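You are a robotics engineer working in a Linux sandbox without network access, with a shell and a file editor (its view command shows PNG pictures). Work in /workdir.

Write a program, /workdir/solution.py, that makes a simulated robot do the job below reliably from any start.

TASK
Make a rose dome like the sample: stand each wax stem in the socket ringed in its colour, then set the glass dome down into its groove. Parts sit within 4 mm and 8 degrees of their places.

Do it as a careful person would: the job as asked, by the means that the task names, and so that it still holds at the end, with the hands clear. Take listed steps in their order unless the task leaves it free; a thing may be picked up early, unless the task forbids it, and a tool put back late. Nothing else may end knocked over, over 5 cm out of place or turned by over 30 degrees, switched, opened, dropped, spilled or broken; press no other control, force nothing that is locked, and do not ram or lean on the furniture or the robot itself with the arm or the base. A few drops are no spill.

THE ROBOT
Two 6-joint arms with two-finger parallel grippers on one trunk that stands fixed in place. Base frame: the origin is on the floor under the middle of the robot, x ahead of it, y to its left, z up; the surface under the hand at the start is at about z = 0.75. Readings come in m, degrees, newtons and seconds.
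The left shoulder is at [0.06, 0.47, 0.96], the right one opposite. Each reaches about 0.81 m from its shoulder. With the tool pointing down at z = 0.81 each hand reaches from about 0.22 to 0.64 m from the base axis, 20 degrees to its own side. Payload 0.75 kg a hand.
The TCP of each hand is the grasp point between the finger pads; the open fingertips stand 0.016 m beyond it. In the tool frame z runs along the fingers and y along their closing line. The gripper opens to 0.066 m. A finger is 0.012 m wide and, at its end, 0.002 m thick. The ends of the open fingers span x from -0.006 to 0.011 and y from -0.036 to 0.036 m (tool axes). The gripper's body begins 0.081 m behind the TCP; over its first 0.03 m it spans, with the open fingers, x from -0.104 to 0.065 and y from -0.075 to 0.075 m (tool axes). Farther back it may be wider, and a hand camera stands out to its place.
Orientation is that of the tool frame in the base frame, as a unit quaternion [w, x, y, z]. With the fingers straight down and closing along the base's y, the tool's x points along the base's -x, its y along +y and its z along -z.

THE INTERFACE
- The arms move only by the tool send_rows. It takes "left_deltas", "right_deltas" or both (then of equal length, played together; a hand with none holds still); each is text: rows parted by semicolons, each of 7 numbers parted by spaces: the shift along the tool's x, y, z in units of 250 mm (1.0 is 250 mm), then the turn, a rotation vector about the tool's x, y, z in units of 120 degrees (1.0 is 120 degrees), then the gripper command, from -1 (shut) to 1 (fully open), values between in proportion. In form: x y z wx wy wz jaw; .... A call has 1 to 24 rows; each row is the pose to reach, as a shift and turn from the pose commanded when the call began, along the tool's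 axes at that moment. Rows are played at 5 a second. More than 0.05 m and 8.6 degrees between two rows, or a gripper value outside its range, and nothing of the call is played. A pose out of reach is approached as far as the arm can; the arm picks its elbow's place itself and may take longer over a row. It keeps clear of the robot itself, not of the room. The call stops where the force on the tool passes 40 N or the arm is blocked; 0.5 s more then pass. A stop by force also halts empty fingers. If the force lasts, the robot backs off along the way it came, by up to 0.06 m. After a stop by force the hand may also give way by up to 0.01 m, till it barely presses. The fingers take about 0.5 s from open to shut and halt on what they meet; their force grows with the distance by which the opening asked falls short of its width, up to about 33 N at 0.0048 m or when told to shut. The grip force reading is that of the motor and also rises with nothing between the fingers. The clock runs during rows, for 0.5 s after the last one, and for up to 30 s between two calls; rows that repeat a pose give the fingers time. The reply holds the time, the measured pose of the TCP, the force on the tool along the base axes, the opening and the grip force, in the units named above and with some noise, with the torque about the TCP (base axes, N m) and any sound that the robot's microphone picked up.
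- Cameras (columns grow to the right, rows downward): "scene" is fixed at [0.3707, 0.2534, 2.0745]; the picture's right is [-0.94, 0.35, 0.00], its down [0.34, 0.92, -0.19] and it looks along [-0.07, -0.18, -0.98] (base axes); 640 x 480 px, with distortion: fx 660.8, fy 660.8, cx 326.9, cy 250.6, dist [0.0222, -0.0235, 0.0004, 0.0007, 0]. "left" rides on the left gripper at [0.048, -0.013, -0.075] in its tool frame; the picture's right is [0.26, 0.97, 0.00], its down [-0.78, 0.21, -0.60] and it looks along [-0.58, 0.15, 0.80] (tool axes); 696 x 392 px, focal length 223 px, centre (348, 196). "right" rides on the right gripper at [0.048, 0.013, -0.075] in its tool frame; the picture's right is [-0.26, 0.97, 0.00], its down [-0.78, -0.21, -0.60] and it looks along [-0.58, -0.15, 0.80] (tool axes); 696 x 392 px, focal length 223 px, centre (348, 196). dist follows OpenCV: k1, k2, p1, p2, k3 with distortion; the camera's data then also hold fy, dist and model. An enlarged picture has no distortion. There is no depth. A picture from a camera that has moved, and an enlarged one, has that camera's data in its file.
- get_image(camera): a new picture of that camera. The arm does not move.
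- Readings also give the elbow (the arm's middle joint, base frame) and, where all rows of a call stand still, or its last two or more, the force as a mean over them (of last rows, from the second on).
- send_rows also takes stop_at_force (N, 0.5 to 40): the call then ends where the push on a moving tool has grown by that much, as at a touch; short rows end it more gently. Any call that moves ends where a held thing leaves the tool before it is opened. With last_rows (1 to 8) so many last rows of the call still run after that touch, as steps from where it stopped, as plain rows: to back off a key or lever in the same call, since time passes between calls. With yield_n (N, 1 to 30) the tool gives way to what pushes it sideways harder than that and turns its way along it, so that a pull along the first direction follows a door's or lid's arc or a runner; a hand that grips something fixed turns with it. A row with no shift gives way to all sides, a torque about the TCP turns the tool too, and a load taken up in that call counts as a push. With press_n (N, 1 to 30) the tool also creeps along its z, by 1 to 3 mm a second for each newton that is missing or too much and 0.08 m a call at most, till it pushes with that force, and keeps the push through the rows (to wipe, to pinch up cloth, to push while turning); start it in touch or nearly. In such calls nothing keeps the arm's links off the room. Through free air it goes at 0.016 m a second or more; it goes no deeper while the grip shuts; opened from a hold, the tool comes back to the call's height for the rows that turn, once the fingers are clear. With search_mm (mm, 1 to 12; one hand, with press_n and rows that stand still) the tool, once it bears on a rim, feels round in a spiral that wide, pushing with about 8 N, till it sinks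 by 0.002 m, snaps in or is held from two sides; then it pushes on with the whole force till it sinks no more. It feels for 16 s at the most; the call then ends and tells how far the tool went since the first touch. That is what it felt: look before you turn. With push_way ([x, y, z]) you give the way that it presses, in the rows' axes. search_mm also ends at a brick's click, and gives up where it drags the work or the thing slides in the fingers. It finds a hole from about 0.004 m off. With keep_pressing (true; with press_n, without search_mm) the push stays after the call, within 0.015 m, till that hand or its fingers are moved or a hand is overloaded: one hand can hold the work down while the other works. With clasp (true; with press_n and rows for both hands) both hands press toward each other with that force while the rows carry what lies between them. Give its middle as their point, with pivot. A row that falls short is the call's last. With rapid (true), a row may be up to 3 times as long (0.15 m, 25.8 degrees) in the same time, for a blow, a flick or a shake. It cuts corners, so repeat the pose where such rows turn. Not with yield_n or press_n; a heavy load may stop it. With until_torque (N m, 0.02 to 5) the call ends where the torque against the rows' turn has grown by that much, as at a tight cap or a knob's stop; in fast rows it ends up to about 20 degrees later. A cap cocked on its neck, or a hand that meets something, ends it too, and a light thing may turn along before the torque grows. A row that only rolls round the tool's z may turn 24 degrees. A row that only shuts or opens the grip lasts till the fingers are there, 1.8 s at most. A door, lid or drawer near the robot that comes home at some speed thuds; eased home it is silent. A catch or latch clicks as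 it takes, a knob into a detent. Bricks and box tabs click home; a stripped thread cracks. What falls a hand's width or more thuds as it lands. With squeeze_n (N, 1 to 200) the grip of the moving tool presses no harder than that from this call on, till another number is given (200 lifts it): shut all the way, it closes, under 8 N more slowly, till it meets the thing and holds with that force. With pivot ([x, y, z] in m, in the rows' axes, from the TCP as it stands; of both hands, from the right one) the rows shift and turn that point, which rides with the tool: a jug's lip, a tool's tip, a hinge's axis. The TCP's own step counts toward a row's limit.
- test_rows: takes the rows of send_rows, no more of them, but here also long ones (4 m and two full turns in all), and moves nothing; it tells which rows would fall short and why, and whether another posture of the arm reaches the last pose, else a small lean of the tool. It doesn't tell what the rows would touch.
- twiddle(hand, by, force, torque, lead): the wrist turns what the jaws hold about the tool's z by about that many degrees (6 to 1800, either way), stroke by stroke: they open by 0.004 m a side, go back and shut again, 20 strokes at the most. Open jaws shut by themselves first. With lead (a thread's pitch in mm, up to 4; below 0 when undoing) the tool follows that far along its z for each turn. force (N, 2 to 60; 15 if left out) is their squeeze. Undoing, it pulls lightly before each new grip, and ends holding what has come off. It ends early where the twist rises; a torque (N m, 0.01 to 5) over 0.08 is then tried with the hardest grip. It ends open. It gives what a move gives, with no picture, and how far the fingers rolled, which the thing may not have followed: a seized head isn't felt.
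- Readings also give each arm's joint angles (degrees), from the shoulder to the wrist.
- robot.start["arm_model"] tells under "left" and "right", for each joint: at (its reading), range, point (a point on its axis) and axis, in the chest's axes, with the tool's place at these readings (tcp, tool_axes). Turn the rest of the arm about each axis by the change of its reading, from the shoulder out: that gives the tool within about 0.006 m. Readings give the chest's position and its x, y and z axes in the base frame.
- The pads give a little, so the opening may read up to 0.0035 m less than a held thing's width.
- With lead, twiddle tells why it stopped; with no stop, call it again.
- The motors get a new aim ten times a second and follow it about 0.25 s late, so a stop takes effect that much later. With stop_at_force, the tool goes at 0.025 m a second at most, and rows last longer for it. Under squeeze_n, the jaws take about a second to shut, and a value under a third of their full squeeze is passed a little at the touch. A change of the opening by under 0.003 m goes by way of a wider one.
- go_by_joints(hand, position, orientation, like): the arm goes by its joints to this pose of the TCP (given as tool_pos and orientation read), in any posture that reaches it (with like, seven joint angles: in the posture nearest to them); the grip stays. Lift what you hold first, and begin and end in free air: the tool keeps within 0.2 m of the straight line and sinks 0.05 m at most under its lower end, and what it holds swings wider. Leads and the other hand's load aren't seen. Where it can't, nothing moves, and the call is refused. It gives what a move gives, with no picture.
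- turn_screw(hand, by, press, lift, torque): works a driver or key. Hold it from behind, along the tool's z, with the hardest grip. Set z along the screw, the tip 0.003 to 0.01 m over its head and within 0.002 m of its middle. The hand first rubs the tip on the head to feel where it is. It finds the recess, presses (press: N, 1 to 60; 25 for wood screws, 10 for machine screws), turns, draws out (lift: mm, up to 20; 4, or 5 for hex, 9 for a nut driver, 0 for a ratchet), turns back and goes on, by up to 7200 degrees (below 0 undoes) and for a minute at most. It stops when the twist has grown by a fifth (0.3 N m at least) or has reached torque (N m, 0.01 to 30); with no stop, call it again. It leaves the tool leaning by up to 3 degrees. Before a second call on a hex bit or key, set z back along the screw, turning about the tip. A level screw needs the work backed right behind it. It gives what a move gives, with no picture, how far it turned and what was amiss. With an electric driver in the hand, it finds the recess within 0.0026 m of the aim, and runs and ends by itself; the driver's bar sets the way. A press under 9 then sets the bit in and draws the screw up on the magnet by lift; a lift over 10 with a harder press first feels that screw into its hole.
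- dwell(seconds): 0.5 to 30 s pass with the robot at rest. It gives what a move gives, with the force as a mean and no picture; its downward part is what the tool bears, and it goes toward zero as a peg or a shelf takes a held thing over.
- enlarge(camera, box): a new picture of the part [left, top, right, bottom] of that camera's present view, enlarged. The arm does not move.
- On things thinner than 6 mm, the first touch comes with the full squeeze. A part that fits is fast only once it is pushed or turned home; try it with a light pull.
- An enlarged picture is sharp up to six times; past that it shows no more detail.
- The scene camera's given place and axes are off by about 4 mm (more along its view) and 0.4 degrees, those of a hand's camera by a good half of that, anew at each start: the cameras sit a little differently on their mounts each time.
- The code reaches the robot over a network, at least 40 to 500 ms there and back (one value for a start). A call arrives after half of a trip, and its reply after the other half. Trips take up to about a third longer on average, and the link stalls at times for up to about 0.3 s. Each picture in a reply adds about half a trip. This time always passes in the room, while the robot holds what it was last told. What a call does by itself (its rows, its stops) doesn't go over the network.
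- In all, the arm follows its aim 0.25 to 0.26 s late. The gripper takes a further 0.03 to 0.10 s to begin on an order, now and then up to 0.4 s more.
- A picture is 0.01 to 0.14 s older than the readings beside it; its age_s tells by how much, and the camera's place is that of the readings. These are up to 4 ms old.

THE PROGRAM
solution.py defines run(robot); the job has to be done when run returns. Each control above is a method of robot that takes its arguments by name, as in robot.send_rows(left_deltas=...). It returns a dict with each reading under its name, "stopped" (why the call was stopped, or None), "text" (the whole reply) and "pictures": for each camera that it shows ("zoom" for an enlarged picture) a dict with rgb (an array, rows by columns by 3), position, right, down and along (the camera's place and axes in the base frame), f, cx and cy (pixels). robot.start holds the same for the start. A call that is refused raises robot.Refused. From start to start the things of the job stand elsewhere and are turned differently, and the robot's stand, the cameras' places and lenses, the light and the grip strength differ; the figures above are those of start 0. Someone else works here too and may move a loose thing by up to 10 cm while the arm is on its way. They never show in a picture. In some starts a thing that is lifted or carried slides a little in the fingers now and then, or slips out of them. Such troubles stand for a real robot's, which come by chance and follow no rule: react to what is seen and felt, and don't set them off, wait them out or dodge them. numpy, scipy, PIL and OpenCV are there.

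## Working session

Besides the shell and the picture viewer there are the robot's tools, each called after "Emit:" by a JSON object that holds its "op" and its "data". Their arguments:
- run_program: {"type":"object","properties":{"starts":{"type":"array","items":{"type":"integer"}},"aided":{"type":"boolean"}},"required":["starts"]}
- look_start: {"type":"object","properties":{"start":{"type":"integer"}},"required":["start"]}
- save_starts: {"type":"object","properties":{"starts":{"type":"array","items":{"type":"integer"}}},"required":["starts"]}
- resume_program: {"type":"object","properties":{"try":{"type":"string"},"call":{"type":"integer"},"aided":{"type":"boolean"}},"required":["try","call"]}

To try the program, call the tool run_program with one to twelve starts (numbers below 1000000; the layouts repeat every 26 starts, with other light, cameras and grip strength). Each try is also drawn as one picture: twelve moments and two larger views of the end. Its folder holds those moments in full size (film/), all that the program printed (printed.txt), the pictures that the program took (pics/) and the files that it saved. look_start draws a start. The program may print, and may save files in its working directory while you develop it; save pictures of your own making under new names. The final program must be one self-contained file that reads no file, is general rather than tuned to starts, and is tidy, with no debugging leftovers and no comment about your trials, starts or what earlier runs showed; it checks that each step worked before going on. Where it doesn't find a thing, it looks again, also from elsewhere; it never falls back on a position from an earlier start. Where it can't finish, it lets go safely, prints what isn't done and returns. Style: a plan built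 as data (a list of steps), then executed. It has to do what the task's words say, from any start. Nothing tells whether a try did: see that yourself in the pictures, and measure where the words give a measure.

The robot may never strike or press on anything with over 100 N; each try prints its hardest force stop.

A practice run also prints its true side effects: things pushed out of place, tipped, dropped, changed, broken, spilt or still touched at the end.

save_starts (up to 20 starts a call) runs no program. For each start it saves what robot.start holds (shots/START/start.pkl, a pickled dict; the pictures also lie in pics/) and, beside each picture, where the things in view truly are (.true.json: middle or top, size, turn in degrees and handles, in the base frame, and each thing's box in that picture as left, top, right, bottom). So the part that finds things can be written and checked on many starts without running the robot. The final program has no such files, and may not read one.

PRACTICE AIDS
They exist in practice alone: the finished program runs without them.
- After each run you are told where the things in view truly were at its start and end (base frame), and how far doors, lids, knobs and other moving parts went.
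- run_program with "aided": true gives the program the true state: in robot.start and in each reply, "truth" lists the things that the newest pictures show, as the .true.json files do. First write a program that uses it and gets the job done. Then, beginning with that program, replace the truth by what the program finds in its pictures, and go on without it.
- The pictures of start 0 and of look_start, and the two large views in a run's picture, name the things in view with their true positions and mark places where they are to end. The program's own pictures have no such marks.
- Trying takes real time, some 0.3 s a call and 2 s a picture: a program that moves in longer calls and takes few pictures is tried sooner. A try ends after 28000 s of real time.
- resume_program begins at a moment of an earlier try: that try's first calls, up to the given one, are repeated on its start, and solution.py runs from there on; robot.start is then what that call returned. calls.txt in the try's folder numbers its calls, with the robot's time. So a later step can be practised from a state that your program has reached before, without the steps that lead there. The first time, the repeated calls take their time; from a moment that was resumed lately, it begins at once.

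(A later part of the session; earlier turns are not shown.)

```bash
cd /workdir; cat src/80_stems.py src/90_plan.py
```

```text
# ---------------------------------------------------------------- handling parts

# Upward forces on a hand whose fingertips rest on the table.
LIGHT_TOUCH, FIRM_TOUCH = 6, 12

# Angles by which a stem may have turned between the fingers, the likeliest first.
SWIVELS = rad(sorted(range(-75, 76, 15), key=abs))


def refit(part, views):
    """Puts the record of a loose part right from some views; tells whether they show it."""
    turn = 0.35 if isinstance(part, Stem) else 0.01 + 0.05 * part.is_lying
    guesses = [part]
    if isinstance(part, Stem):
        rises, bearings = grid([lying_slope(part.colour), rad(-30), rad(50)], rad(np.arange(0, 360, 45))).T
        guesses += [replace(part, frame=axis_frame(part.head - head_middle(part.colour) * axis, axis))
                    for axis in (-UP, *direction(bearings, rises))]
    for guess in guesses:
        fit = guess.measure(views, 0.014, turn)
        if min(fit.support[:, 0].min(), fit.support[:, 1].max()) > (0.35 if guess is part else 0.55):
            part.frame = fit.frame
            return True
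    return False


def locate(rig, arm, part, neighbours=()):
    """Looks at a loose part from two sides and puts its record, and its neighbours', right."""
    along, slant = (part.axis, rad(35)) if part.is_lying else (np.zeros(3), rad(45))
    views = {thing: [] for thing in (part, *neighbours)}

    def cost(sides):
        return (2 * abs(angle_between(sides, UP) - slant) + 2 * abs(sides @ along)
                + sum(5 * ramp(angle_between(sides, view.origin - part.middle), rad(55), 0) for view in views[part]))

    for _ in range(2):
        rig.watch(arm, part.ends + 0.005 * UP, cost, (0.17, 0.3) if isinstance(part, Stem) else (0.23, 0.34), [part])
        for thing in views:
            views[thing].append(rig.eyes.look(arm.name, np.vstack(thing.solids), 0.035))
    if not refit(part, views[part]):
        raise Setback(f"the {part.name} is not where it was seen")
    for neighbour in neighbours:
        refit(neighbour, views[neighbour])


def check_grip(arm):
    if not arm.holds_well:
        raise Setback(f"the {arm.held.name} is not properly in the fingers")


def last_look(rig, arm, part):
    """How far, across the view of the hand that is about to take it, a part lies from its record."""
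    view = rig.eyes.look(arm.name, np.vstack(part.solids), 0.015)
    fit = fit_outline([view], part.pieces, part.frame, 0.0015, 0.01 * LEVEL)
    if fit.support.max() < 0.45:
        raise Setback(f"the {part.name} has been moved")
    return across(replace(part, frame=fit.frame).middle - part.middle, part.middle - view.origin)


def close_fingers(arm, grip):
    """Closes the fingers, slowly at first, and once more if a jolt halts them; tells whether they hold the part."""
    for advance in grip.advance, 0:
        with suppress(Setback):
            if arm.force[2] > FIRM_TOUCH:
                arm.relax()
            arm.set_jaw(grip.widths[1] + 0.001, 4, advance, squeeze_n=grip.squeeze)
            if arm.force[2] > LIGHT_TOUCH:
                arm.relax()
            arm.set_jaw(0)
            return arm.holds_well
    return False


def pick(rig, grip, lifted):
    """Takes a part and lifts it until the tip is at a pose."""
    arm, part = grip.arm, grip.part
    rig.park(rig.other(arm))
    arm.set_jaw(grip.opening)
    rig.travel(arm, grip.posture)
    tip = shifted(grip.tip, last_look(rig, arm, part))
    entry = backed_off(tip, grip.advance)
    arm.glide(on_approach(entry, 0.007), 0.05)
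    arm.settle(on_approach(entry, 0.007), 0.0015, 2)
    arm.glide(on_approach(entry, -0.002 * part.is_lying), 0.02)
    if norm((arm.tip - entry)[:3, 3]) > 0.005:
        raise Setback(f"the fingers did not get to the {part.name}")
    arm.grip = grip
    if not close_fingers(arm, grip):
        let_go(arm, grip.opening)
        raise Setback(f"the fingers did not close on the {part.name} as they should")
    arm.held = replace(part, frame=shifted(grip.held.frame, (inverse(arm.tip) @ tip)[:3, 3] * [0.7, 0, 0.7]))
    rig.bench.remove(part)
    arm.glide(lifted)
    check_grip(arm)


def let_go(arm, opening, distance=APPROACH):
    """Opens the fingers and draws them back along their length."""
    arm.held = None
    arm.relax()
    arm.set_jaw(opening, 2)
    arm.rest()
    arm.glide(backed_off(arm.tip, distance), 0.04)


def sight_held(rig, arm, shift, turn):
    """Measures from both hands how the held part lies to the plinth; tells whether it showed well enough."""
    bench = rig.bench
    arm.rest()
    check_grip(arm)
    views = [rig.view_by_plinth(rig.other(arm), np.vstack(arm.carried.solids), 2.5 * shift),
             rig.eyes.look(arm.name, np.vstack(arm.carried.solids), 2.5 * shift)]
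    if isinstance(arm.held, Stem):
        with suppress(Setback):
            error = across((rig.sight_plinth(arm, 0.005) - bench.plinth)[:3, 3], bench.plinth[:3, 3] - views[1].origin)
            bench.plinth, views[0].camera = shifted(bench.plinth, error), shifted(views[0].camera, error)
    views = [bench.masked(view, arm.held) for view in views]
    for swivel in SWIVELS if isinstance(arm.held, Stem) else [0]:
        guess = replace(arm.held, frame=arm.tip @ turned_about(-0.004 * UP, rot_y(swivel)) @ arm.held.frame)
        fit = guess.measure(views, np.array([shift, 0.0004, shift]), np.array([0.01, turn, 0.01]))
        if fit.support[0].min() > 0.6 if swivel else fit.support[0, 0] > 0.4:
            arm.held = replace(arm.held, frame=inverse(arm.tip) @ fit.frame)
            return True
    return False


def upright_over(arm, place):
    """The tip pose that stands the held part on a place, turned as little as need be."""
    part = arm.carried
    return shifted(turned_about(part.foot, swing(part.axis, UP)) @ arm.tip, place - part.foot)


def bring_observer(rig, arm, tips, points, distances):
    """Takes the other hand's camera to a side view of points to which an arm is about to come,
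    and measures the held part from there."""
    own_side = unit((tips[-1] @ arm.eye)[:3, 3] - points.mean(axis=0))
    stalk = apply(tips[-1] @ arm.held.frame, np.outer([0.002, 0.012, 0.024], UP))
    sprigs = [stem.balls for stem in rig.bench.standing() if isinstance(arm.held, Stem) and not stem.is_rose]
    observer, tried = rig.other(arm), []

    def cost(sides):
        backdrop = balls(stalk[:, None, None] - sides[:, None] * np.arange(0.01, 0.06, 0.007)[:, None], 0)
        return (2 * (sides @ own_side) ** 2 + 2 * abs(sides[:, 2] - 0.5) + 0.7 * (1 - abs(sides @ tips[-1][:3, 1]))
                + sum(ramp(gap_between(backdrop, sprig), 0.005, 0.001).mean(axis=0) for sprig in sprigs)
                + sum(5 * ramp(angle_between(sides, side), rad(30), 0) for side in tried))

    for _ in range(3):
        arm.claimed = tips
        rig.watch(observer, points, cost, distances)
        arm.claimed = []
        if sight_held(rig, arm, 0.005, 0.015 / arm.held.length):
            return
        tried.append((observer.tip @ observer.eye)[:3, 3] - points.mean(axis=0))
    raise Setback(f"the {arm.held.name} is not to be seen in the fingers")


def views_all_round(rig, part):
    """Ever longer lists of views of a part on the plinth, each time from one more side."""
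    bench, views = rig.bench, []
    for arm, bearing in zip(rig.arms * 2, rad([80, -150, 150, -80])):
        side = direction(bearing, rad(35))
        rig.park(rig.other(arm))
        rig.watch(arm, np.array([bench.plinth[:3, 3] - PLINTH_HEIGHT * UP, part.ends[1]]),
                  lambda sides: 3 * angle_between(sides, side), (0.2, 0.34), [*SOCKETS, "plinth", bench.dome])
        with suppress(Setback):
            views.append(rig.view_by_plinth(arm, np.vstack(part.solids), 0.012))
        if len(views) > 1:
            yield views
    if len(views) < 3:
        raise Setback("the plinth is not where it was seen")


# ---------------------------------------------------------------- stems

def lay_down(rig, arm, name):
    """Lays the held stem where it is easy to take for a socket."""
    reach = laying(rig, arm.grip, arm.held, resting_places(rig, arm.carried, name))
    if not np.isfinite(reach.cost):
        reach = Reach(0, arm.grip.tip, arm.joints_for(shifted(arm.grip.tip, APPROACH * UP), arm.q))
    rig.travel(arm, reach.posture)
    arm.glide(reach.tip, 0.03)
    rig.bench.loose.append(arm.carried)
    let_go(arm, max(arm.grip.opening, 0.018))


def sink(rig, arm, name, sideways):
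    """Lowers the held stem into a socket, aiming a little to one side; tells whether it went in."""
    mouth, depth = rig.bench.socket(name) + sideways * arm.tip[:3, 1], sinking_depth(arm.held)
    near = upright_over(arm, mouth + 0.003 * UP)
    arm.glide(near, 0.02)
    arm.settle(near, 0.0009)
    for aim, least in (0.006, 0.0012), (depth, max(depth - 0.005, 0.004)):
        arm.glide(shifted(near, -(0.003 + aim) * UP), 0.012)
        if mouth[2] - arm.carried.foot[2] < least:
            return False
    return True


def stands_in_socket(bench, name, views):
    """Whether some views show a socket's stem upright and at its full depth."""
    stem = standing_stem(bench.plinth, name)
    fit = stem.measure([bench.masked(view, stem, [name]) for view in views], np.array([0.001, 0.001, 0.005]), 0.025)
    found = replace(stem, frame=fit.frame)
    return (fit.support[:, 1].max() > 0.4 and norm(found.middle - stem.middle) < 0.004
            and angle_between(found.axis, UP) < rad(7))


def insert(rig, arm, name):
    """Stands the held stem in a socket and draws the hand away."""
    bench = rig.bench
    reach = planting(rig, arm, arm.held, name)
    if reach.cost > HOPELESS:
        raise Setback(f"the {arm.held.name} cannot be planted as it is held")
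    rig.travel(arm, reach.posture)
    marks = bench.socket(name) + np.outer([0.002, HOVER + 0.003, arm.held.length - SOCKET_DEPTH], UP)
    bring_observer(rig, arm, [reach.tip, upright_over(arm, bench.socket(name) + HOVER * UP)],
                   np.vstack([marks, arm.carried.foot - 0.003 * UP]), (0.17, 0.33))
    for sideways in 0, 0, 0.0017, -0.0017:
        depth = sinking_depth(arm.held)
        hover, home = (upright_over(arm, bench.socket(name) + height * UP) for height in (HOVER, -depth))
        if depth < 0.006 or bench.room(arm.body(np.array([hover, home]), arm.opening)).min() < -0.005:
            raise Setback(f"the {arm.held.name} has shifted in the fingers")
        arm.glide(hover, 0.04)
        sight_held(rig, arm, 0.003, 0.08)
        if sink(rig, arm, name, sideways):
            break
        arm.glide(hover, 0.03)
    else:
        raise Setback(f"the {arm.held.name} does not go into its socket")
    bench.planted.add(name)
    let_go(arm, release_opening(arm.held), STAGING)
    view = rig.view_by_plinth(rig.other(arm), np.vstack(standing_stem(bench.plinth, name).solids), 0.012)
    if not stands_in_socket(bench, name, [view]):
        raise Setback("it does not show in its socket from here")


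def lies_on(upper, lower):
    """Whether lifting one stem would lift another."""
    raised = lower.balls + np.outer(np.arange(0, 0.03, 0.003), [0, 0, 1, 0])[:, None]
    gaps = gap_between(raised, upper.balls)
    return gaps.min() < min(gaps[0], 0) - 0.001


def located_grip(rig, stem, name):
    """Locates a stem while a socket is being served, and gives the grip on it or on one that lies against it."""
    grip = stem_grip(rig, [stem], name)
    arm = grip.arm if grip else rig.nearer_arm(stem.middle)
    near = [other for other in rig.bench.loose if other is not stem and gap_between(stem.balls, other.balls) < 0.03]
    locate(rig, arm, stem, near)
    above = [other for other in near if lies_on(other, stem)]
    grip = stem_grip(rig, above or [stem], name) or stem_grip(rig, [stem, *near], name)
    if grip is None:
        raise Setback(f"neither hand can get at the {stem.name}")
    return grip


def unconfirmed(rig, names):
    """Those of some sockets whose stems do not show in them from any side."""
    plinth = rig.bench.plinth
    for views in views_all_round(rig, seated_dome(plinth) if len(names) > 1 else standing_stem(plinth, *names)):
        names = [name for name in names
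                 if not any(stands_in_socket(rig.bench, name, some) for some in (views, views[-1:]))]
        if not names:
            break
    return names


def plant(rig, name):
    """Fetches a stem for a socket, by way of a handier place if need be, and stands it there."""
    bench = rig.bench
    if name in bench.planted:
        survey(rig)
        if not unconfirmed(rig, [name]):
            return
        bench.planted.remove(name)
    for _ in range(6):
        survey(rig)
        part = next_part(rig, name)
        if isinstance(part, Dome):
            set_dome_aside(rig)
            continue
        grip = located_grip(rig, part, name)
        pick(rig, grip, shifted(grip.tip, APPROACH * UP))
        if grip.direct:
            insert(rig, grip.arm, name)
            return
        lay_down(rig, grip.arm, bench.free_socket(grip.part.colour, name))
    raise Setback(f"no grip brings a stem to the {name}")


def check_stems(rig):
    """Makes sure that no stem has been disturbed since it was planted."""
    survey(rig)
    doubtful = unconfirmed(rig, sorted(rig.bench.planted))
    for name in SOCKETS:
        if name in doubtful or name not in rig.bench.planted:
            plant(rig, name)


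# ---------------------------------------------------------------- the dome

def dome_is_seated(rig):
    """Whether the hands' cameras see the dome level and at the bottom of its groove."""
    dome = seated_dome(rig.bench.plinth)
    for views in views_all_round(rig, dome):
        fit = dome.measure([rig.bench.masked(view, dome) for view in views], 0.004, 0.05)
        found = Dome(fit.frame)
        if (fit.support[:, 0].mean() > 0.4 and norm(found.middle - dome.middle) < 0.0035
                and angle_between(found.axis, UP) < rad(4)):
            return True
    return False


def fetch_dome(rig, place):
    """Takes the dome and carries it until it hangs over a place; gives the arm that holds it."""
    if rig.bench.dome is None:
        raise Setback("the dome is not to be seen")
    arm = dome_grip(rig, place)[0].arm
    rig.park(rig.other(arm))
    locate(rig, arm, rig.bench.dome)
    grip, way = dome_grip(rig, place)
    if grip.cost > HOPELESS:
        raise Setback("neither hand can carry the dome")
    pick(rig, grip, way[0])
    if grip.part.is_lying:
        grip.arm.held = in_hand(grip.tip, grip.part.hanging)
    for tip in way[1:]:
        grip.arm.glide(tip, 0.08)
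    return grip.arm


def set_dome_down(rig, arm):
    """Stands the carried dome on the table below it."""
    arm.glide(upright_over(arm, arm.carried.knob * LEVEL + (TABLE - 0.001) * UP), 0.03)
    rig.bench.dome = arm.carried
    let_go(arm, FULL_OPENING)


def set_dome_aside(rig):
    """Moves a standing dome out of the way; a lying one is only stood up where it lies."""
    dome = rig.bench.dome
    set_dome_down(rig, fetch_dome(rig, dome.middle * LEVEL + TABLE * UP if dome.is_lying else spare_place(rig)))


def put_dome_back(rig, arm):
    """Carries the dome back to where it was taken and sets it down."""
    home = arm.grip.tip @ arm.held.frame
    for stop, share in zip(dome_way(rig.bench, arm.carried.foot, home[:3, 3]), (0, 0.5, 1)):
        arm.glide(pose(blend(arm.carried.frame, home, share)[:3, :3], stop) @ inverse(arm.held.frame))
    set_dome_down(rig, arm)


def lower_dome(rig, arm):
    """Lowers the dome that hangs over the plinth past the stems and into its groove, by sight."""
    def hold_at(height):
        target = upright_over(arm, top + height * UP)
        arm.glide(target, 0.03)
        arm.settle(target, 0.0012)

    top, seat = rig.bench.plinth[:3, 3], seated_dome(rig.bench.plinth).foot
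    bring_observer(rig, arm, [upright_over(arm, seat)], np.array([top + 0.02 * UP, aloft(top) + 0.14 * UP]),
                   (0.28, 0.4))
    for height in 0.11, 0.07, 0.008, 0.008, 0.008:
        for _ in range(3):
            hold_at(height)
            sight_held(rig, arm, 0.002, 0.03)
            if norm((arm.carried.foot - top)[:2]) < 0.0025:
                break
        if height < 0.01:
            hold_at(0.003)
            arm.glide(upright_over(arm, seat - 0.002 * UP), 0.015)
            if arm.carried.foot[2] - seat[2] < 0.006:
                return
    raise Setback("the dome does not go down into its groove")


def cover(rig):
    """Fetches the dome and sets it down into its groove."""
    bench = rig.bench
    survey(rig)
    if bench.dome and (bench.dome.is_lying or not can_cover_from(rig, bench.dome.foot)):
        set_dome_aside(rig)
        survey(rig)
    if bench.dome is None or bench.dome.is_lying:
        raise Setback("the dome is not to be seen standing")
    if bench.is_on_plinth(bench.dome):
        if dome_is_seated(rig):
            return
    elif rig.setbacks:
        check_stems(rig)
    arm = fetch_dome(rig, seated_dome(bench.plinth).foot)
    lower_dome(rig, arm)
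    bench.dome = arm.carried
    let_go(arm, FULL_OPENING)
    if not dome_is_seated(rig):
        raise Setback("the dome does not sit in its groove")


# ---------------------------------------------------------------- the plan

def withdraw(rig, arm):
    """Draws a hand away from whatever it is close to, the way that gives most room."""
    back = -arm.tip[:3, 2]
    ways = [UP] if arm.held else [back, unit(back + UP), UP]
    paths = [shifted(arm.tip, np.outer(np.linspace(0.1, 1, 10), APPROACH * way)) for way in ways]
    if rig.room(arm, arm.tip[None])[0] < 0.02:
        for path in sorted(paths, key=lambda path: -np.minimum(rig.room(arm, path), 0.005).sum()):
            with suppress(Setback):
                arm.glide(path[-1], 0.04)
                return


def clear_hands(rig):
    """Puts down whatever is held and brings both hands out of the way."""
    for arm in rig.arms:
        arm.rest()
        arm.claimed = []
        if arm.opening < 0.0012:
            arm.held = None
    for arm in sorted(rig.arms, key=lambda arm: (bool(arm.held), -rig.bench.room(arm.body(arm.tip[None]))[0])):
        arm.swing_to(arm.q)
        if isinstance(arm.held, Dome):
            put_dome_back(rig, arm)
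        withdraw(rig, arm)
        if arm.held:
            lay_down(rig, arm, rig.bench.free_socket(arm.held.colour))
        rig.park(arm)


@dataclass
class Step:
    """A goal, and the action that reaches it or else raises a Setback."""
    goal: str
    action: object
    arguments: tuple = ()


def make_plan(rig):
    return [*(Step(f"calibrate the {arm.name} arm", calibrate, (arm,)) for arm in rig.arms),
            *(Step(f"stand the {name} in its socket", plant, (name,)) for name in planting_order(rig)),
            Step("check that all stems stand", check_stems),
            Step("set the dome down into its groove", cover)]


def attempt(rig, step, tries=6):
    """Runs a step, starting afresh with clear hands after each setback; tells whether it worked."""
    for setbacks in range(tries):
        rig.setbacks = setbacks
        try:
            if setbacks:
                clear_hands(rig)
            step.action(rig, *step.arguments)
            return True
        except (Setback, rig.robot.Refused, ValueError, IndexError, cv2.error) as setback:
            print(f"Setback while trying to {step.goal}: {setback}.")
    return False


def execute(rig, plan):
    """Runs steps in their order until one fails; gives the goals that were not reached."""
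    for index, step in enumerate(plan):
        if not attempt(rig, step):
            return [left.goal for left in plan[index:]]
    return []


def run(robot):
    rig = Rig(robot)
    undone = execute(rig, [Step("move the arms out of the picture", clear_the_view), Step("find the parts", survey)])
    undone += ["stand the stems", "set the dome down"] if undone else execute(rig, make_plan(rig))
    undone += execute(rig, [Step("take the hands clear", clear_hands)])
    print("Not done: " + "; ".join(undone) + "." if undone else "The rose dome is finished.")
```

```bash
cd /workdir; cat src/10_geometry.py src/20_arm.py
```

```text
"""Builds a rose dome: stands six wax stems in their sockets and sets the glass dome over them.

The arms are first calibrated on the plinth's coloured rings. Every part is then located
in several pictures before it is gripped, located again in the fingers, steered into
its place by sight and checked there. The plan, a list of steps, is at the end of the file.
Units are metres, radians and newtons; the parts' profiles are given in millimetres.
"""
import itertools
from contextlib import suppress
from copy import copy
from dataclasses import dataclass, replace
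from functools import cache

import cv2
import numpy as np
from scipy.spatial.distance import cdist
from scipy.spatial.transform import Rotation

rad, deg, norm = np.radians, np.degrees, np.linalg.norm

TABLE = 0.75
UP = np.array([0.0, 0.0, 1.0])
LEVEL = np.array([1.0, 1.0, 0.0])


class Setback(Exception):
    """An action did not have the effect it should have had."""


# ---------------------------------------------------------------- geometry

def unit(v):
    return v / np.maximum(norm(v, axis=-1, keepdims=True), 1e-12)


def angle_between(a, b):
    return np.arccos(np.clip(np.sum(unit(a) * unit(b), axis=-1), -1, 1))


def across(vector, ray):
    """The part of a vector that is square to a ray."""
    return vector - unit(ray) * (vector @ unit(ray))


def heading(angle):
    return np.stack([np.cos(angle), np.sin(angle), np.zeros_like(angle)], axis=-1)


def direction(bearing, rise):
    return heading(bearing) * np.cos(rise)[..., None] + UP * np.sin(rise)[..., None]


def rot_y(angle):
    c, s = np.cos(angle), np.sin(angle)
    return np.array([[c, 0, s], [0, 1.0, 0], [-s, 0, c]])


def rot_z(angle):
    c, s = np.cos(angle), np.sin(angle)
    return np.array([[c, -s, 0], [s, c, 0], [0, 0, 1.0]])


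def rot(vector):
    return cv2.Rodrigues(np.array(vector, float))[0]


def rotvec(matrix):
    return Rotation.from_matrix(matrix).as_rotvec()


def swing(a, b):
    """The smallest rotation that takes direction a to direction b."""
    return rot(unit(np.cross(a, b)) * angle_between(a, b))


def axes_from(z, toward_x):
    """Rotations with the given z axes and their x axes as near to `toward_x` as can be."""
    y = unit(np.cross(z, toward_x))
    return np.stack([np.cross(y, z), y, np.broadcast_to(z, y.shape)], axis=-1)


def pose(rotation=np.eye(3), position=(0, 0, 0)):
    """A 4 x 4 transform, or a stack of them."""
    rotation, position = np.asarray(rotation), np.asarray(position)
    out = np.zeros(np.broadcast_shapes(rotation.shape[:-2], position.shape[:-1]) + (4, 4))
    out[..., :3, :3], out[..., :3, 3], out[..., 3, 3] = rotation, position, 1
    return out


def inverse(frame):
    return np.linalg.inv(frame)


def apply(frame, points):
    """Points (n x 3) carried by a transform, or by each of a stack."""
    return points @ np.swapaxes(frame[..., :3, :3], -1, -2) + frame[..., None, :3, 3]


def shifted(frame, shift):
    return pose(frame[..., :3, :3], frame[..., :3, 3] + shift)


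def turned_about(point, rotation):
    return pose(rotation, point - rotation @ point)


def blend(a, b, share):
    """The pose a share of the way from a to b."""
    turn = rot(rotvec(a[:3, :3].T @ b[:3, :3]) * share)
    return pose(a[:3, :3] @ turn, a[:3, 3] + (b[:3, 3] - a[:3, 3]) * share)


def circle(radius, height, count):
    return radius * heading(np.arange(count) * 2 * np.pi / count) + height * UP


def grid(*values):
    """Every combination of the values, one to a row."""
    return np.array(list(itertools.product(*values)), float)


def ramp(x, zero, one):
    return np.clip((x - zero) / (one - zero), 0, 1)


# ---------------------------------------------------------------- arms

UPPER_ARM = np.array([0.05955, 0.0, 0.3])
FOREARM = 0.3
WRIST_TO_TCP = 0.1998
JOINT_LOW = rad([-175, -104, 2, -175, -105, -175])
JOINT_HIGH = rad([175, 70, 165, 175, 126, 175])
FULL_OPENING, FULL_SQUEEZE, LIGHT_SQUEEZE = 0.066, 200, 5
HAND_LENS = (222.8, 348.0, 196.0, (696, 392))

# Expected size of each error that calibration finds: joint zeros, camera shift and
# turn, base shift and turn.
ERROR_SIZE = np.array([rad(2.5)] * 6 + [0.003] * 3 + [rad(0.3)] * 3
                      + [0.012, 0.012, 0.003] + [rad(0.3), rad(0.3), rad(0.6)])


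def finger_section(depth, opening, counts=(2, 2)):
    """Points over the cross-section of the finger at +y, some depth behind its end."""
    return grid(np.linspace(-0.0049 - min(0.4 * depth, 0.03), 0.005 + min(0.29 * depth, 0.021), counts[0]),
                opening / 2 + np.linspace(0.1 * depth - 0.0003, 0.0012 + min(0.47 * depth, 0.0265),
                                          counts[1]), [-depth])


def finger_solids(opening):
    corners = np.vstack([finger_section(depth, opening) for depth in (0, 0.056, 0.072)])
    return [corners, corners * [1, -1, 1]]


def balls(points, radius):
    """Spheres, as rows of x, y, z and radius."""
    return np.concatenate([points, np.broadcast_to(radius, points.shape[:-1])[..., None]], axis=-1)


def carry(frames, spheres):
    """Spheres carried by a transform, or by each of a stack."""
    return balls(apply(frames, spheres[:, :3]), spheres[:, 3])


def hand_balls(opening):
    """Spheres that cover a hand, in its tip frame."""
    def box(*spans):
        return grid(*(np.linspace(low, high, (high - low) // 25 + 2) / 1000 for low, high in spans))

    finger = np.vstack([balls(finger_section(depth, opening, (3 + (depth > 0.02), 2)), 0.07 * depth)
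                        for depth in (0, 0.005, 0.011, 0.018, 0.026, 0.036, 0.047, 0.06, 0.075)])
    body = np.vstack([box((-36, 22), (-71, 71), (-111, -91)), box((-115, -50), (-18, 18), (-149, -112)),
                      box((40, 56), (-21, 21), (-105, -89))])
    wrist = np.outer([-0.13, -0.16, -0.19, -0.215], UP)
    return np.vstack([finger, finger * [1, -1, 1, 1], balls(body, 0.011), balls(wrist, 0.045)])


class Arm:
    """One arm. Its `tip` frame has the tool's axes and lies midway between the fingers' ends.
    `held` is the part in the fingers, in that frame, and `grip` the way it was taken;
    `claimed` lists tip poses still to come."""

    def __init__(self, robot, name):
        self.robot, self.name = robot, name
        self.side = side = 1 if name == "right" else -1
        start = robot.start
        self.shoulder = np.round(np.add(start["chest position"],
                                        start["arm_model"][name]["point"][1]), 3)
        axes = [[-0.2566 * side, 0.9665, 0], [-0.7752, -0.2058 * side, -0.5973],
                [-0.5773, -0.1532 * side, 0.802]]
        self.mount = pose(rot(rotvec(np.transpose(axes))), [0.0477, 0.0127 * side, -0.0747])
        self.tip_mount = pose(position=[0.0039, 0, 0.016])
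        self.errors = np.zeros(len(ERROR_SIZE))
        self.jaw = start[name + "_opening"]
        self.held = self.grip = None
        self.claimed = []
        self.read(start)
        self.command = self.links(self.q)[0]

    # Kinematics

    def links(self, q):
        """The nominal tool pose, and a point on and the direction of each joint's axis."""
        turret = rot_z(self.side * q[0])
        elbow = self.shoulder + turret @ rot_y(q[1]) @ UPPER_ARM
        forearm = turret @ rot_y(q[1] + q[2])
        wrist = elbow + FOREARM * forearm[:, 2]
        rolled = forearm @ rot_z(self.side * q[3])
        tool = rolled @ rot_y(q[4]) @ rot_z(self.side * q[5])
        points = np.array([self.shoulder, self.shoulder, elbow, wrist, wrist, wrist])
        axes = np.array([self.side * UP, turret[:, 1], turret[:, 1], self.side * forearm[:, 2],
                         rolled[:, 1], self.side * tool[:, 2]])
        return pose(tool, wrist + WRIST_TO_TCP * tool[:, 2]), points, axes

    def gravity(self, q):
        """The torque that the weight of the arm and its load puts on each joint."""
        tool, points, axes = self.links(q)
        shoulder, elbow, wrist = points[1:4]
        mass = np.array([0, 0.8, 0.32, 0.41, 0.12, 0.6, self.held.mass if self.held else 0])
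        centre = np.array([shoulder, 0.3 * shoulder + 0.7 * elbow, 0.65 * elbow + 0.35 * wrist,
                           0.16 * elbow + 0.84 * wrist, wrist + 0.045 * tool[:3, 2],
                           tool[:3] @ [-0.012, 0, -0.095, 1], tool[:3, 3]])
        carried = np.triu(np.ones((6, 7))) * mass
        lever = carried @ centre - carried.sum(1)[:, None] * points
        return 9.81 * (lever[:, 0] * axes[:, 1] - lever[:, 1] * axes[:, 0])

    def friction(self, q):
        """Middle and half width of the band, about its command, in which each joint can rest."""
        torque = self.gravity(q)
        sag = torque * [0, 0.158, 0.125, 0.8, 0.3, 0]
        band = np.array([0.09, 0.15, 0.27, 0.08, 0.13, 0.03]) + abs(torque) * [0, 0.083, 0, 0, 0, 0]
        return rad(sag), rad(band)

    def base(self, errors):
        return shifted(turned_about(self.shoulder, rot(errors[15:18])), errors[12:15])

    def tool_at(self, q, errors):
        return self.base(errors) @ self.links(q + errors[:6])[0]

    def camera_mount(self, errors):
        return pose(rot(errors[9:12]) @ self.mount[:3, :3], self.mount[:3, 3] + errors[6:9])

    def tip_at(self, q):
        return self.tool_at(q, self.errors) @ self.tip_mount

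    @property
    def tip(self):
        return self.tip_at(self.q)

    @property
    def carried(self):
        """The held part, in the base frame."""
        return replace(self.held, frame=self.tip @ self.held.frame)

    @property
    def holds_well(self):
        return self.grip.widths[0] < self.opening < self.grip.widths[1]

    @property
    def eye(self):
        """The camera's pose in the tip frame."""
        return inverse(self.tip_mount) @ self.camera_mount(self.errors)

    def postures(self, tips, errors=None):
        """For a stack of tip poses, the joint angles with the wrist bent either way
        (n x 2 x 6); NaN where out of reach."""
        errors = self.errors if errors is None else errors
        tools = inverse(self.base(errors)) @ tips @ inverse(self.tip_mount)
        wrist = tools[:, :3, 3] - WRIST_TO_TCP * tools[:, :3, 2] - self.shoulder
        upper, crank = norm(UPPER_ARM), np.arctan2(UPPER_ARM[0], UPPER_ARM[2])
        span = norm(wrist, axis=1)
        span = np.where((span < upper + FOREARM - 1e-4) & (span > 0.15), span, np.nan)
        bearing = np.arctan2(wrist[:, 1], wrist[:, 0])
        dip = np.arctan2(norm(wrist[:, :2], axis=1), wrist[:, 2])
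        lift = dip - np.arccos((upper**2 + span**2 - FOREARM**2) / (2 * upper * span)) - crank
        pitch = dip + np.arccos((FOREARM**2 + span**2 - upper**2) / (2 * FOREARM * span))
        along = heading(bearing) * np.sin(pitch)[:, None] + UP * np.cos(pitch)[:, None]
        hinge = heading(bearing + np.pi / 2)
        m = np.stack([np.cross(hinge, along), hinge, along], axis=1) @ tools[:, :3, :3]
        q = np.stack([np.stack([self.side * bearing, lift, pitch - lift,
                                self.side * np.arctan2(way * m[:, 1, 2], way * m[:, 0, 2]),
                                way * np.arccos(np.clip(m[:, 2, 2], -1, 1)),
                                self.side * np.arctan2(way * m[:, 2, 1], -way * m[:, 2, 0])], axis=1)
                      for way in (1, -1)], axis=1) - errors[:6]
        inside = np.all((q > JOINT_LOW + rad(1)) & (q < JOINT_HIGH - rad(1)), axis=2)
        return np.where(inside[..., None], q, np.nan)

    def joints_for(self, tip, near, errors=None):
        """The joint readings nearest to `near` that give this tip pose."""
        options = [q for q in self.postures(tip[None], errors)[0] if np.isfinite(q[0])]
        if not options:
            raise Setback(f"the {self.name} arm cannot reach a pose")
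        return min(options, key=lambda q: norm(q - near))

    def body(self, tips, opening=None):
        """For a stack of tip poses, spheres that cover the arm and the hand: as it is, with
        its load, or else empty and opened so far."""
        hand = hand_balls(self.opening if opening is None else opening)
        if self.held and opening is None:
            hand = np.vstack([hand, self.held.balls])
        wrist = tips[:, :3, 3] - (WRIST_TO_TCP + self.tip_mount[2, 3]) * tips[:, :3, 2]
        span = wrist - self.shoulder
        bend = np.sqrt(np.maximum(FOREARM**2 - np.sum(span**2, axis=1, keepdims=True) / 4, 0))
        elbow = self.shoulder + span / 2 + bend * unit(np.cross(np.cross(span, UP), span))
        limbs = np.concatenate([np.linspace(wrist, elbow, 8, axis=1)[:, 1:],
                                np.linspace(elbow, self.shoulder, 6, axis=1)[:, 1:4]], axis=1)
        return np.concatenate([carry(tips, hand), balls(limbs, 0.058)], axis=1)

    def calibrate(self, sightings, plinth):
        """Fits the arm's errors to (joint readings, plinth pose as the camera saw it) pairs, and
        tells by how much each sighting is then missed."""
        def misses(x):
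            errors, rows = x * ERROR_SIZE, []
            for q, seen in sightings:
                expected = inverse(self.tool_at(q, errors) @ self.camera_mount(errors)) @ plinth
                turn = cv2.Rodrigues(expected[:3, :3] @ seen[:3, :3].T)[0].ravel()
                rows += [(expected - seen)[:3, 3] / [0.00025, 0.00025, 0.0004], turn / rad([0.15, 0.15, 0.07])]
            return np.concatenate(rows)

        x, gaps = solve(misses, len(ERROR_SIZE), rounds=10)
        self.errors = x * ERROR_SIZE
        return 0.00025 * norm(gaps.reshape(-1, 6)[:, :3], axis=1)

    # Motion

    def read(self, reply):
        """Takes over the readings, sharpening the joint angles with the finer positions."""
        q = rad(np.delete(reply[self.name + "_joint angles"], 2))
        tool, points, axes = self.links(q)
        at_tool = np.cross(axes, tool[:3, 3] - points).T
        at_elbow = np.cross(axes, points[2] - points).T * [1, 1, 0, 0, 0, 0]
        slopes = np.vstack([at_tool / 1e-4, at_elbow / 2.5e-4, np.eye(6) / rad(0.04)])
        gaps = np.concatenate([(reply[self.name + "_tool_pos"] - tool[:3, 3]) / 1e-4,
                               (reply[self.name + "_elbow"] - points[2]) / 2.5e-4, np.zeros(6)])
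        self.q = q + np.linalg.lstsq(slopes, gaps, rcond=None)[0]
        self.opening, self.force = reply[self.name + "_opening"], reply[self.name + "_ft_force"]

    def play(self, commands, jaws=None, **options):
        """Sends commanded tool poses as rows."""
        jaws = [self.jaw] * len(commands) if jaws is None else jaws
        for first in range(0, len(commands), 24):
            origin, rows = inverse(self.command), []
            for self.command, self.jaw in zip(commands[first:first + 24], jaws[first:]):
                step = origin @ self.command
                row = [*step[:3, 3] / 0.25, *rotvec(step[:3, :3]) / rad(120),
                       np.clip(2 * self.jaw / FULL_OPENING - 1, -1, 1)]
                rows.append(" ".join(f"{x:.6f}" for x in row))
            try:
                reply = self.robot.send_rows(**{self.name + "_deltas": "; ".join(rows)}, **options)
            except self.robot.Refused as refusal:
                self.command = inverse(origin)
                raise Setback(f"the {self.name} arm would not move: {refusal}") from None
            self.take_reply(reply)

    def take_reply(self, reply):
        self.read(reply)
        if reply["stopped"]:
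            self.command = self.links(self.q - self.friction(self.q)[0])[0]
            raise Setback(f"the {self.name} arm was {reply['stopped']}")

    def swing_to(self, q):
        """A long move through free air, by the joints, in legs that bow little."""
        start, middle, end = (self.links(stop)[0][:3, 3] for stop in np.linspace(self.q, q, 3))
        if middle[2] > min(start[2], end[2]) - 0.02 and norm(middle - (start + end) / 2) < 0.08:
            sag, band = self.friction(q)
            with suppress(self.robot.Refused):
                return self.go_by_joints(q - sag + band * np.sign(q - self.q))
        if np.max(abs(q - self.q)) < rad(20):
            return self.follow(np.linspace(self.q, q, 7)[1:])
        self.swing_to((self.q + q) / 2)
        return self.swing_to(q)

    def go_by_joints(self, aim):
        command = self.links(aim)[0]
        x, y, z, w = Rotation.from_matrix(command[:3, :3]).as_quat().tolist()
        reply = self.robot.go_by_joints(hand=self.name, position=command[:3, 3].tolist(),
                                        orientation=[w, x, y, z], like=np.insert(deg(aim), 2, 0).tolist())
        self.command = command
        self.take_reply(reply)

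    def rest(self):
        self.read(self.robot.dwell(seconds=0.5))

    def follow(self, path):
        """Runs through joint angles, leading each moving joint by its friction."""
        commands, last, before = [], self.command, self.q
        travel = np.sum(np.abs(np.diff([self.q, *path], axis=0)), axis=0)
        for q in path:
            sag, band = self.friction(q)
            lead = np.sign(q - before) * ramp(travel, rad(0.01), rad(0.03))
            command = self.links(q - sag + lead * band)[0]
            step = inverse(last) @ command
            parts = int(max(norm(step[:3, 3]) / 0.045, norm(rotvec(step[:3, :3])) / rad(8))) + 1
            commands += [blend(last, command, (k + 1) / parts) for k in range(parts)]
            last, before = command, q
        self.play(commands)

    def glide(self, target, speed=0.06):
        """Moves the tip along a straight line, easing in and out."""
        origin = self.tip
        way = max(norm(target[:3, 3] - origin[:3, 3]),
                  0.1 * norm(rotvec(origin[:3, :3].T @ target[:3, :3])))
        count = int(np.ceil(5 * way / speed)) + 2
        path = [self.q]
        for share in np.sin(np.linspace(0, np.pi / 2, count + 1)[1:]) ** 1.5:
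            path.append(self.joints_for(blend(origin, target, share), path[-1]))
            if np.max(abs(path[-1] - path[-2])) > rad(40):
                raise Setback(f"the {self.name} wrist would have to flip")
        self.follow(path[1:])

    def settle(self, target, tolerance, rounds=3):
        """Takes up what friction has left of a move."""
        for _ in range(rounds):
            if norm((self.tip - target)[:3, 3] * [1, 1, 0.6]) < tolerance:
                return
            sag, band = self.friction(self.q)
            aim = self.joints_for(self.command @ self.tip_mount, self.q, 0 * self.errors)
            gap = 0.8 * (self.joints_for(target, self.q) - self.q)
            slack = np.maximum(0.8 * band - np.sign(gap) * (aim + sag - self.q), 0)
            command = self.links(aim + gap + np.sign(gap) * slack * ramp(abs(gap), rad(0.01), rad(0.05)))[0]
            self.play([blend(self.command, command, 0.7), command, command])

    def relax(self):
        """Stops pressing on whatever the hand or its load touches."""
        self.play([self.links(self.q - self.friction(self.q)[0])[0]] * 2)

    def set_jaw(self, width, rows=1, advance=0.0, **options):
        """Moves the fingers to an opening, and the hand by `advance` along them meanwhile."""
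        shares = np.linspace(0, 1, rows + 1)[1:]
        self.play(self.command @ pose(position=np.outer(shares, advance * UP)),
                  self.jaw + shares * (width - self.jaw), **options)
```

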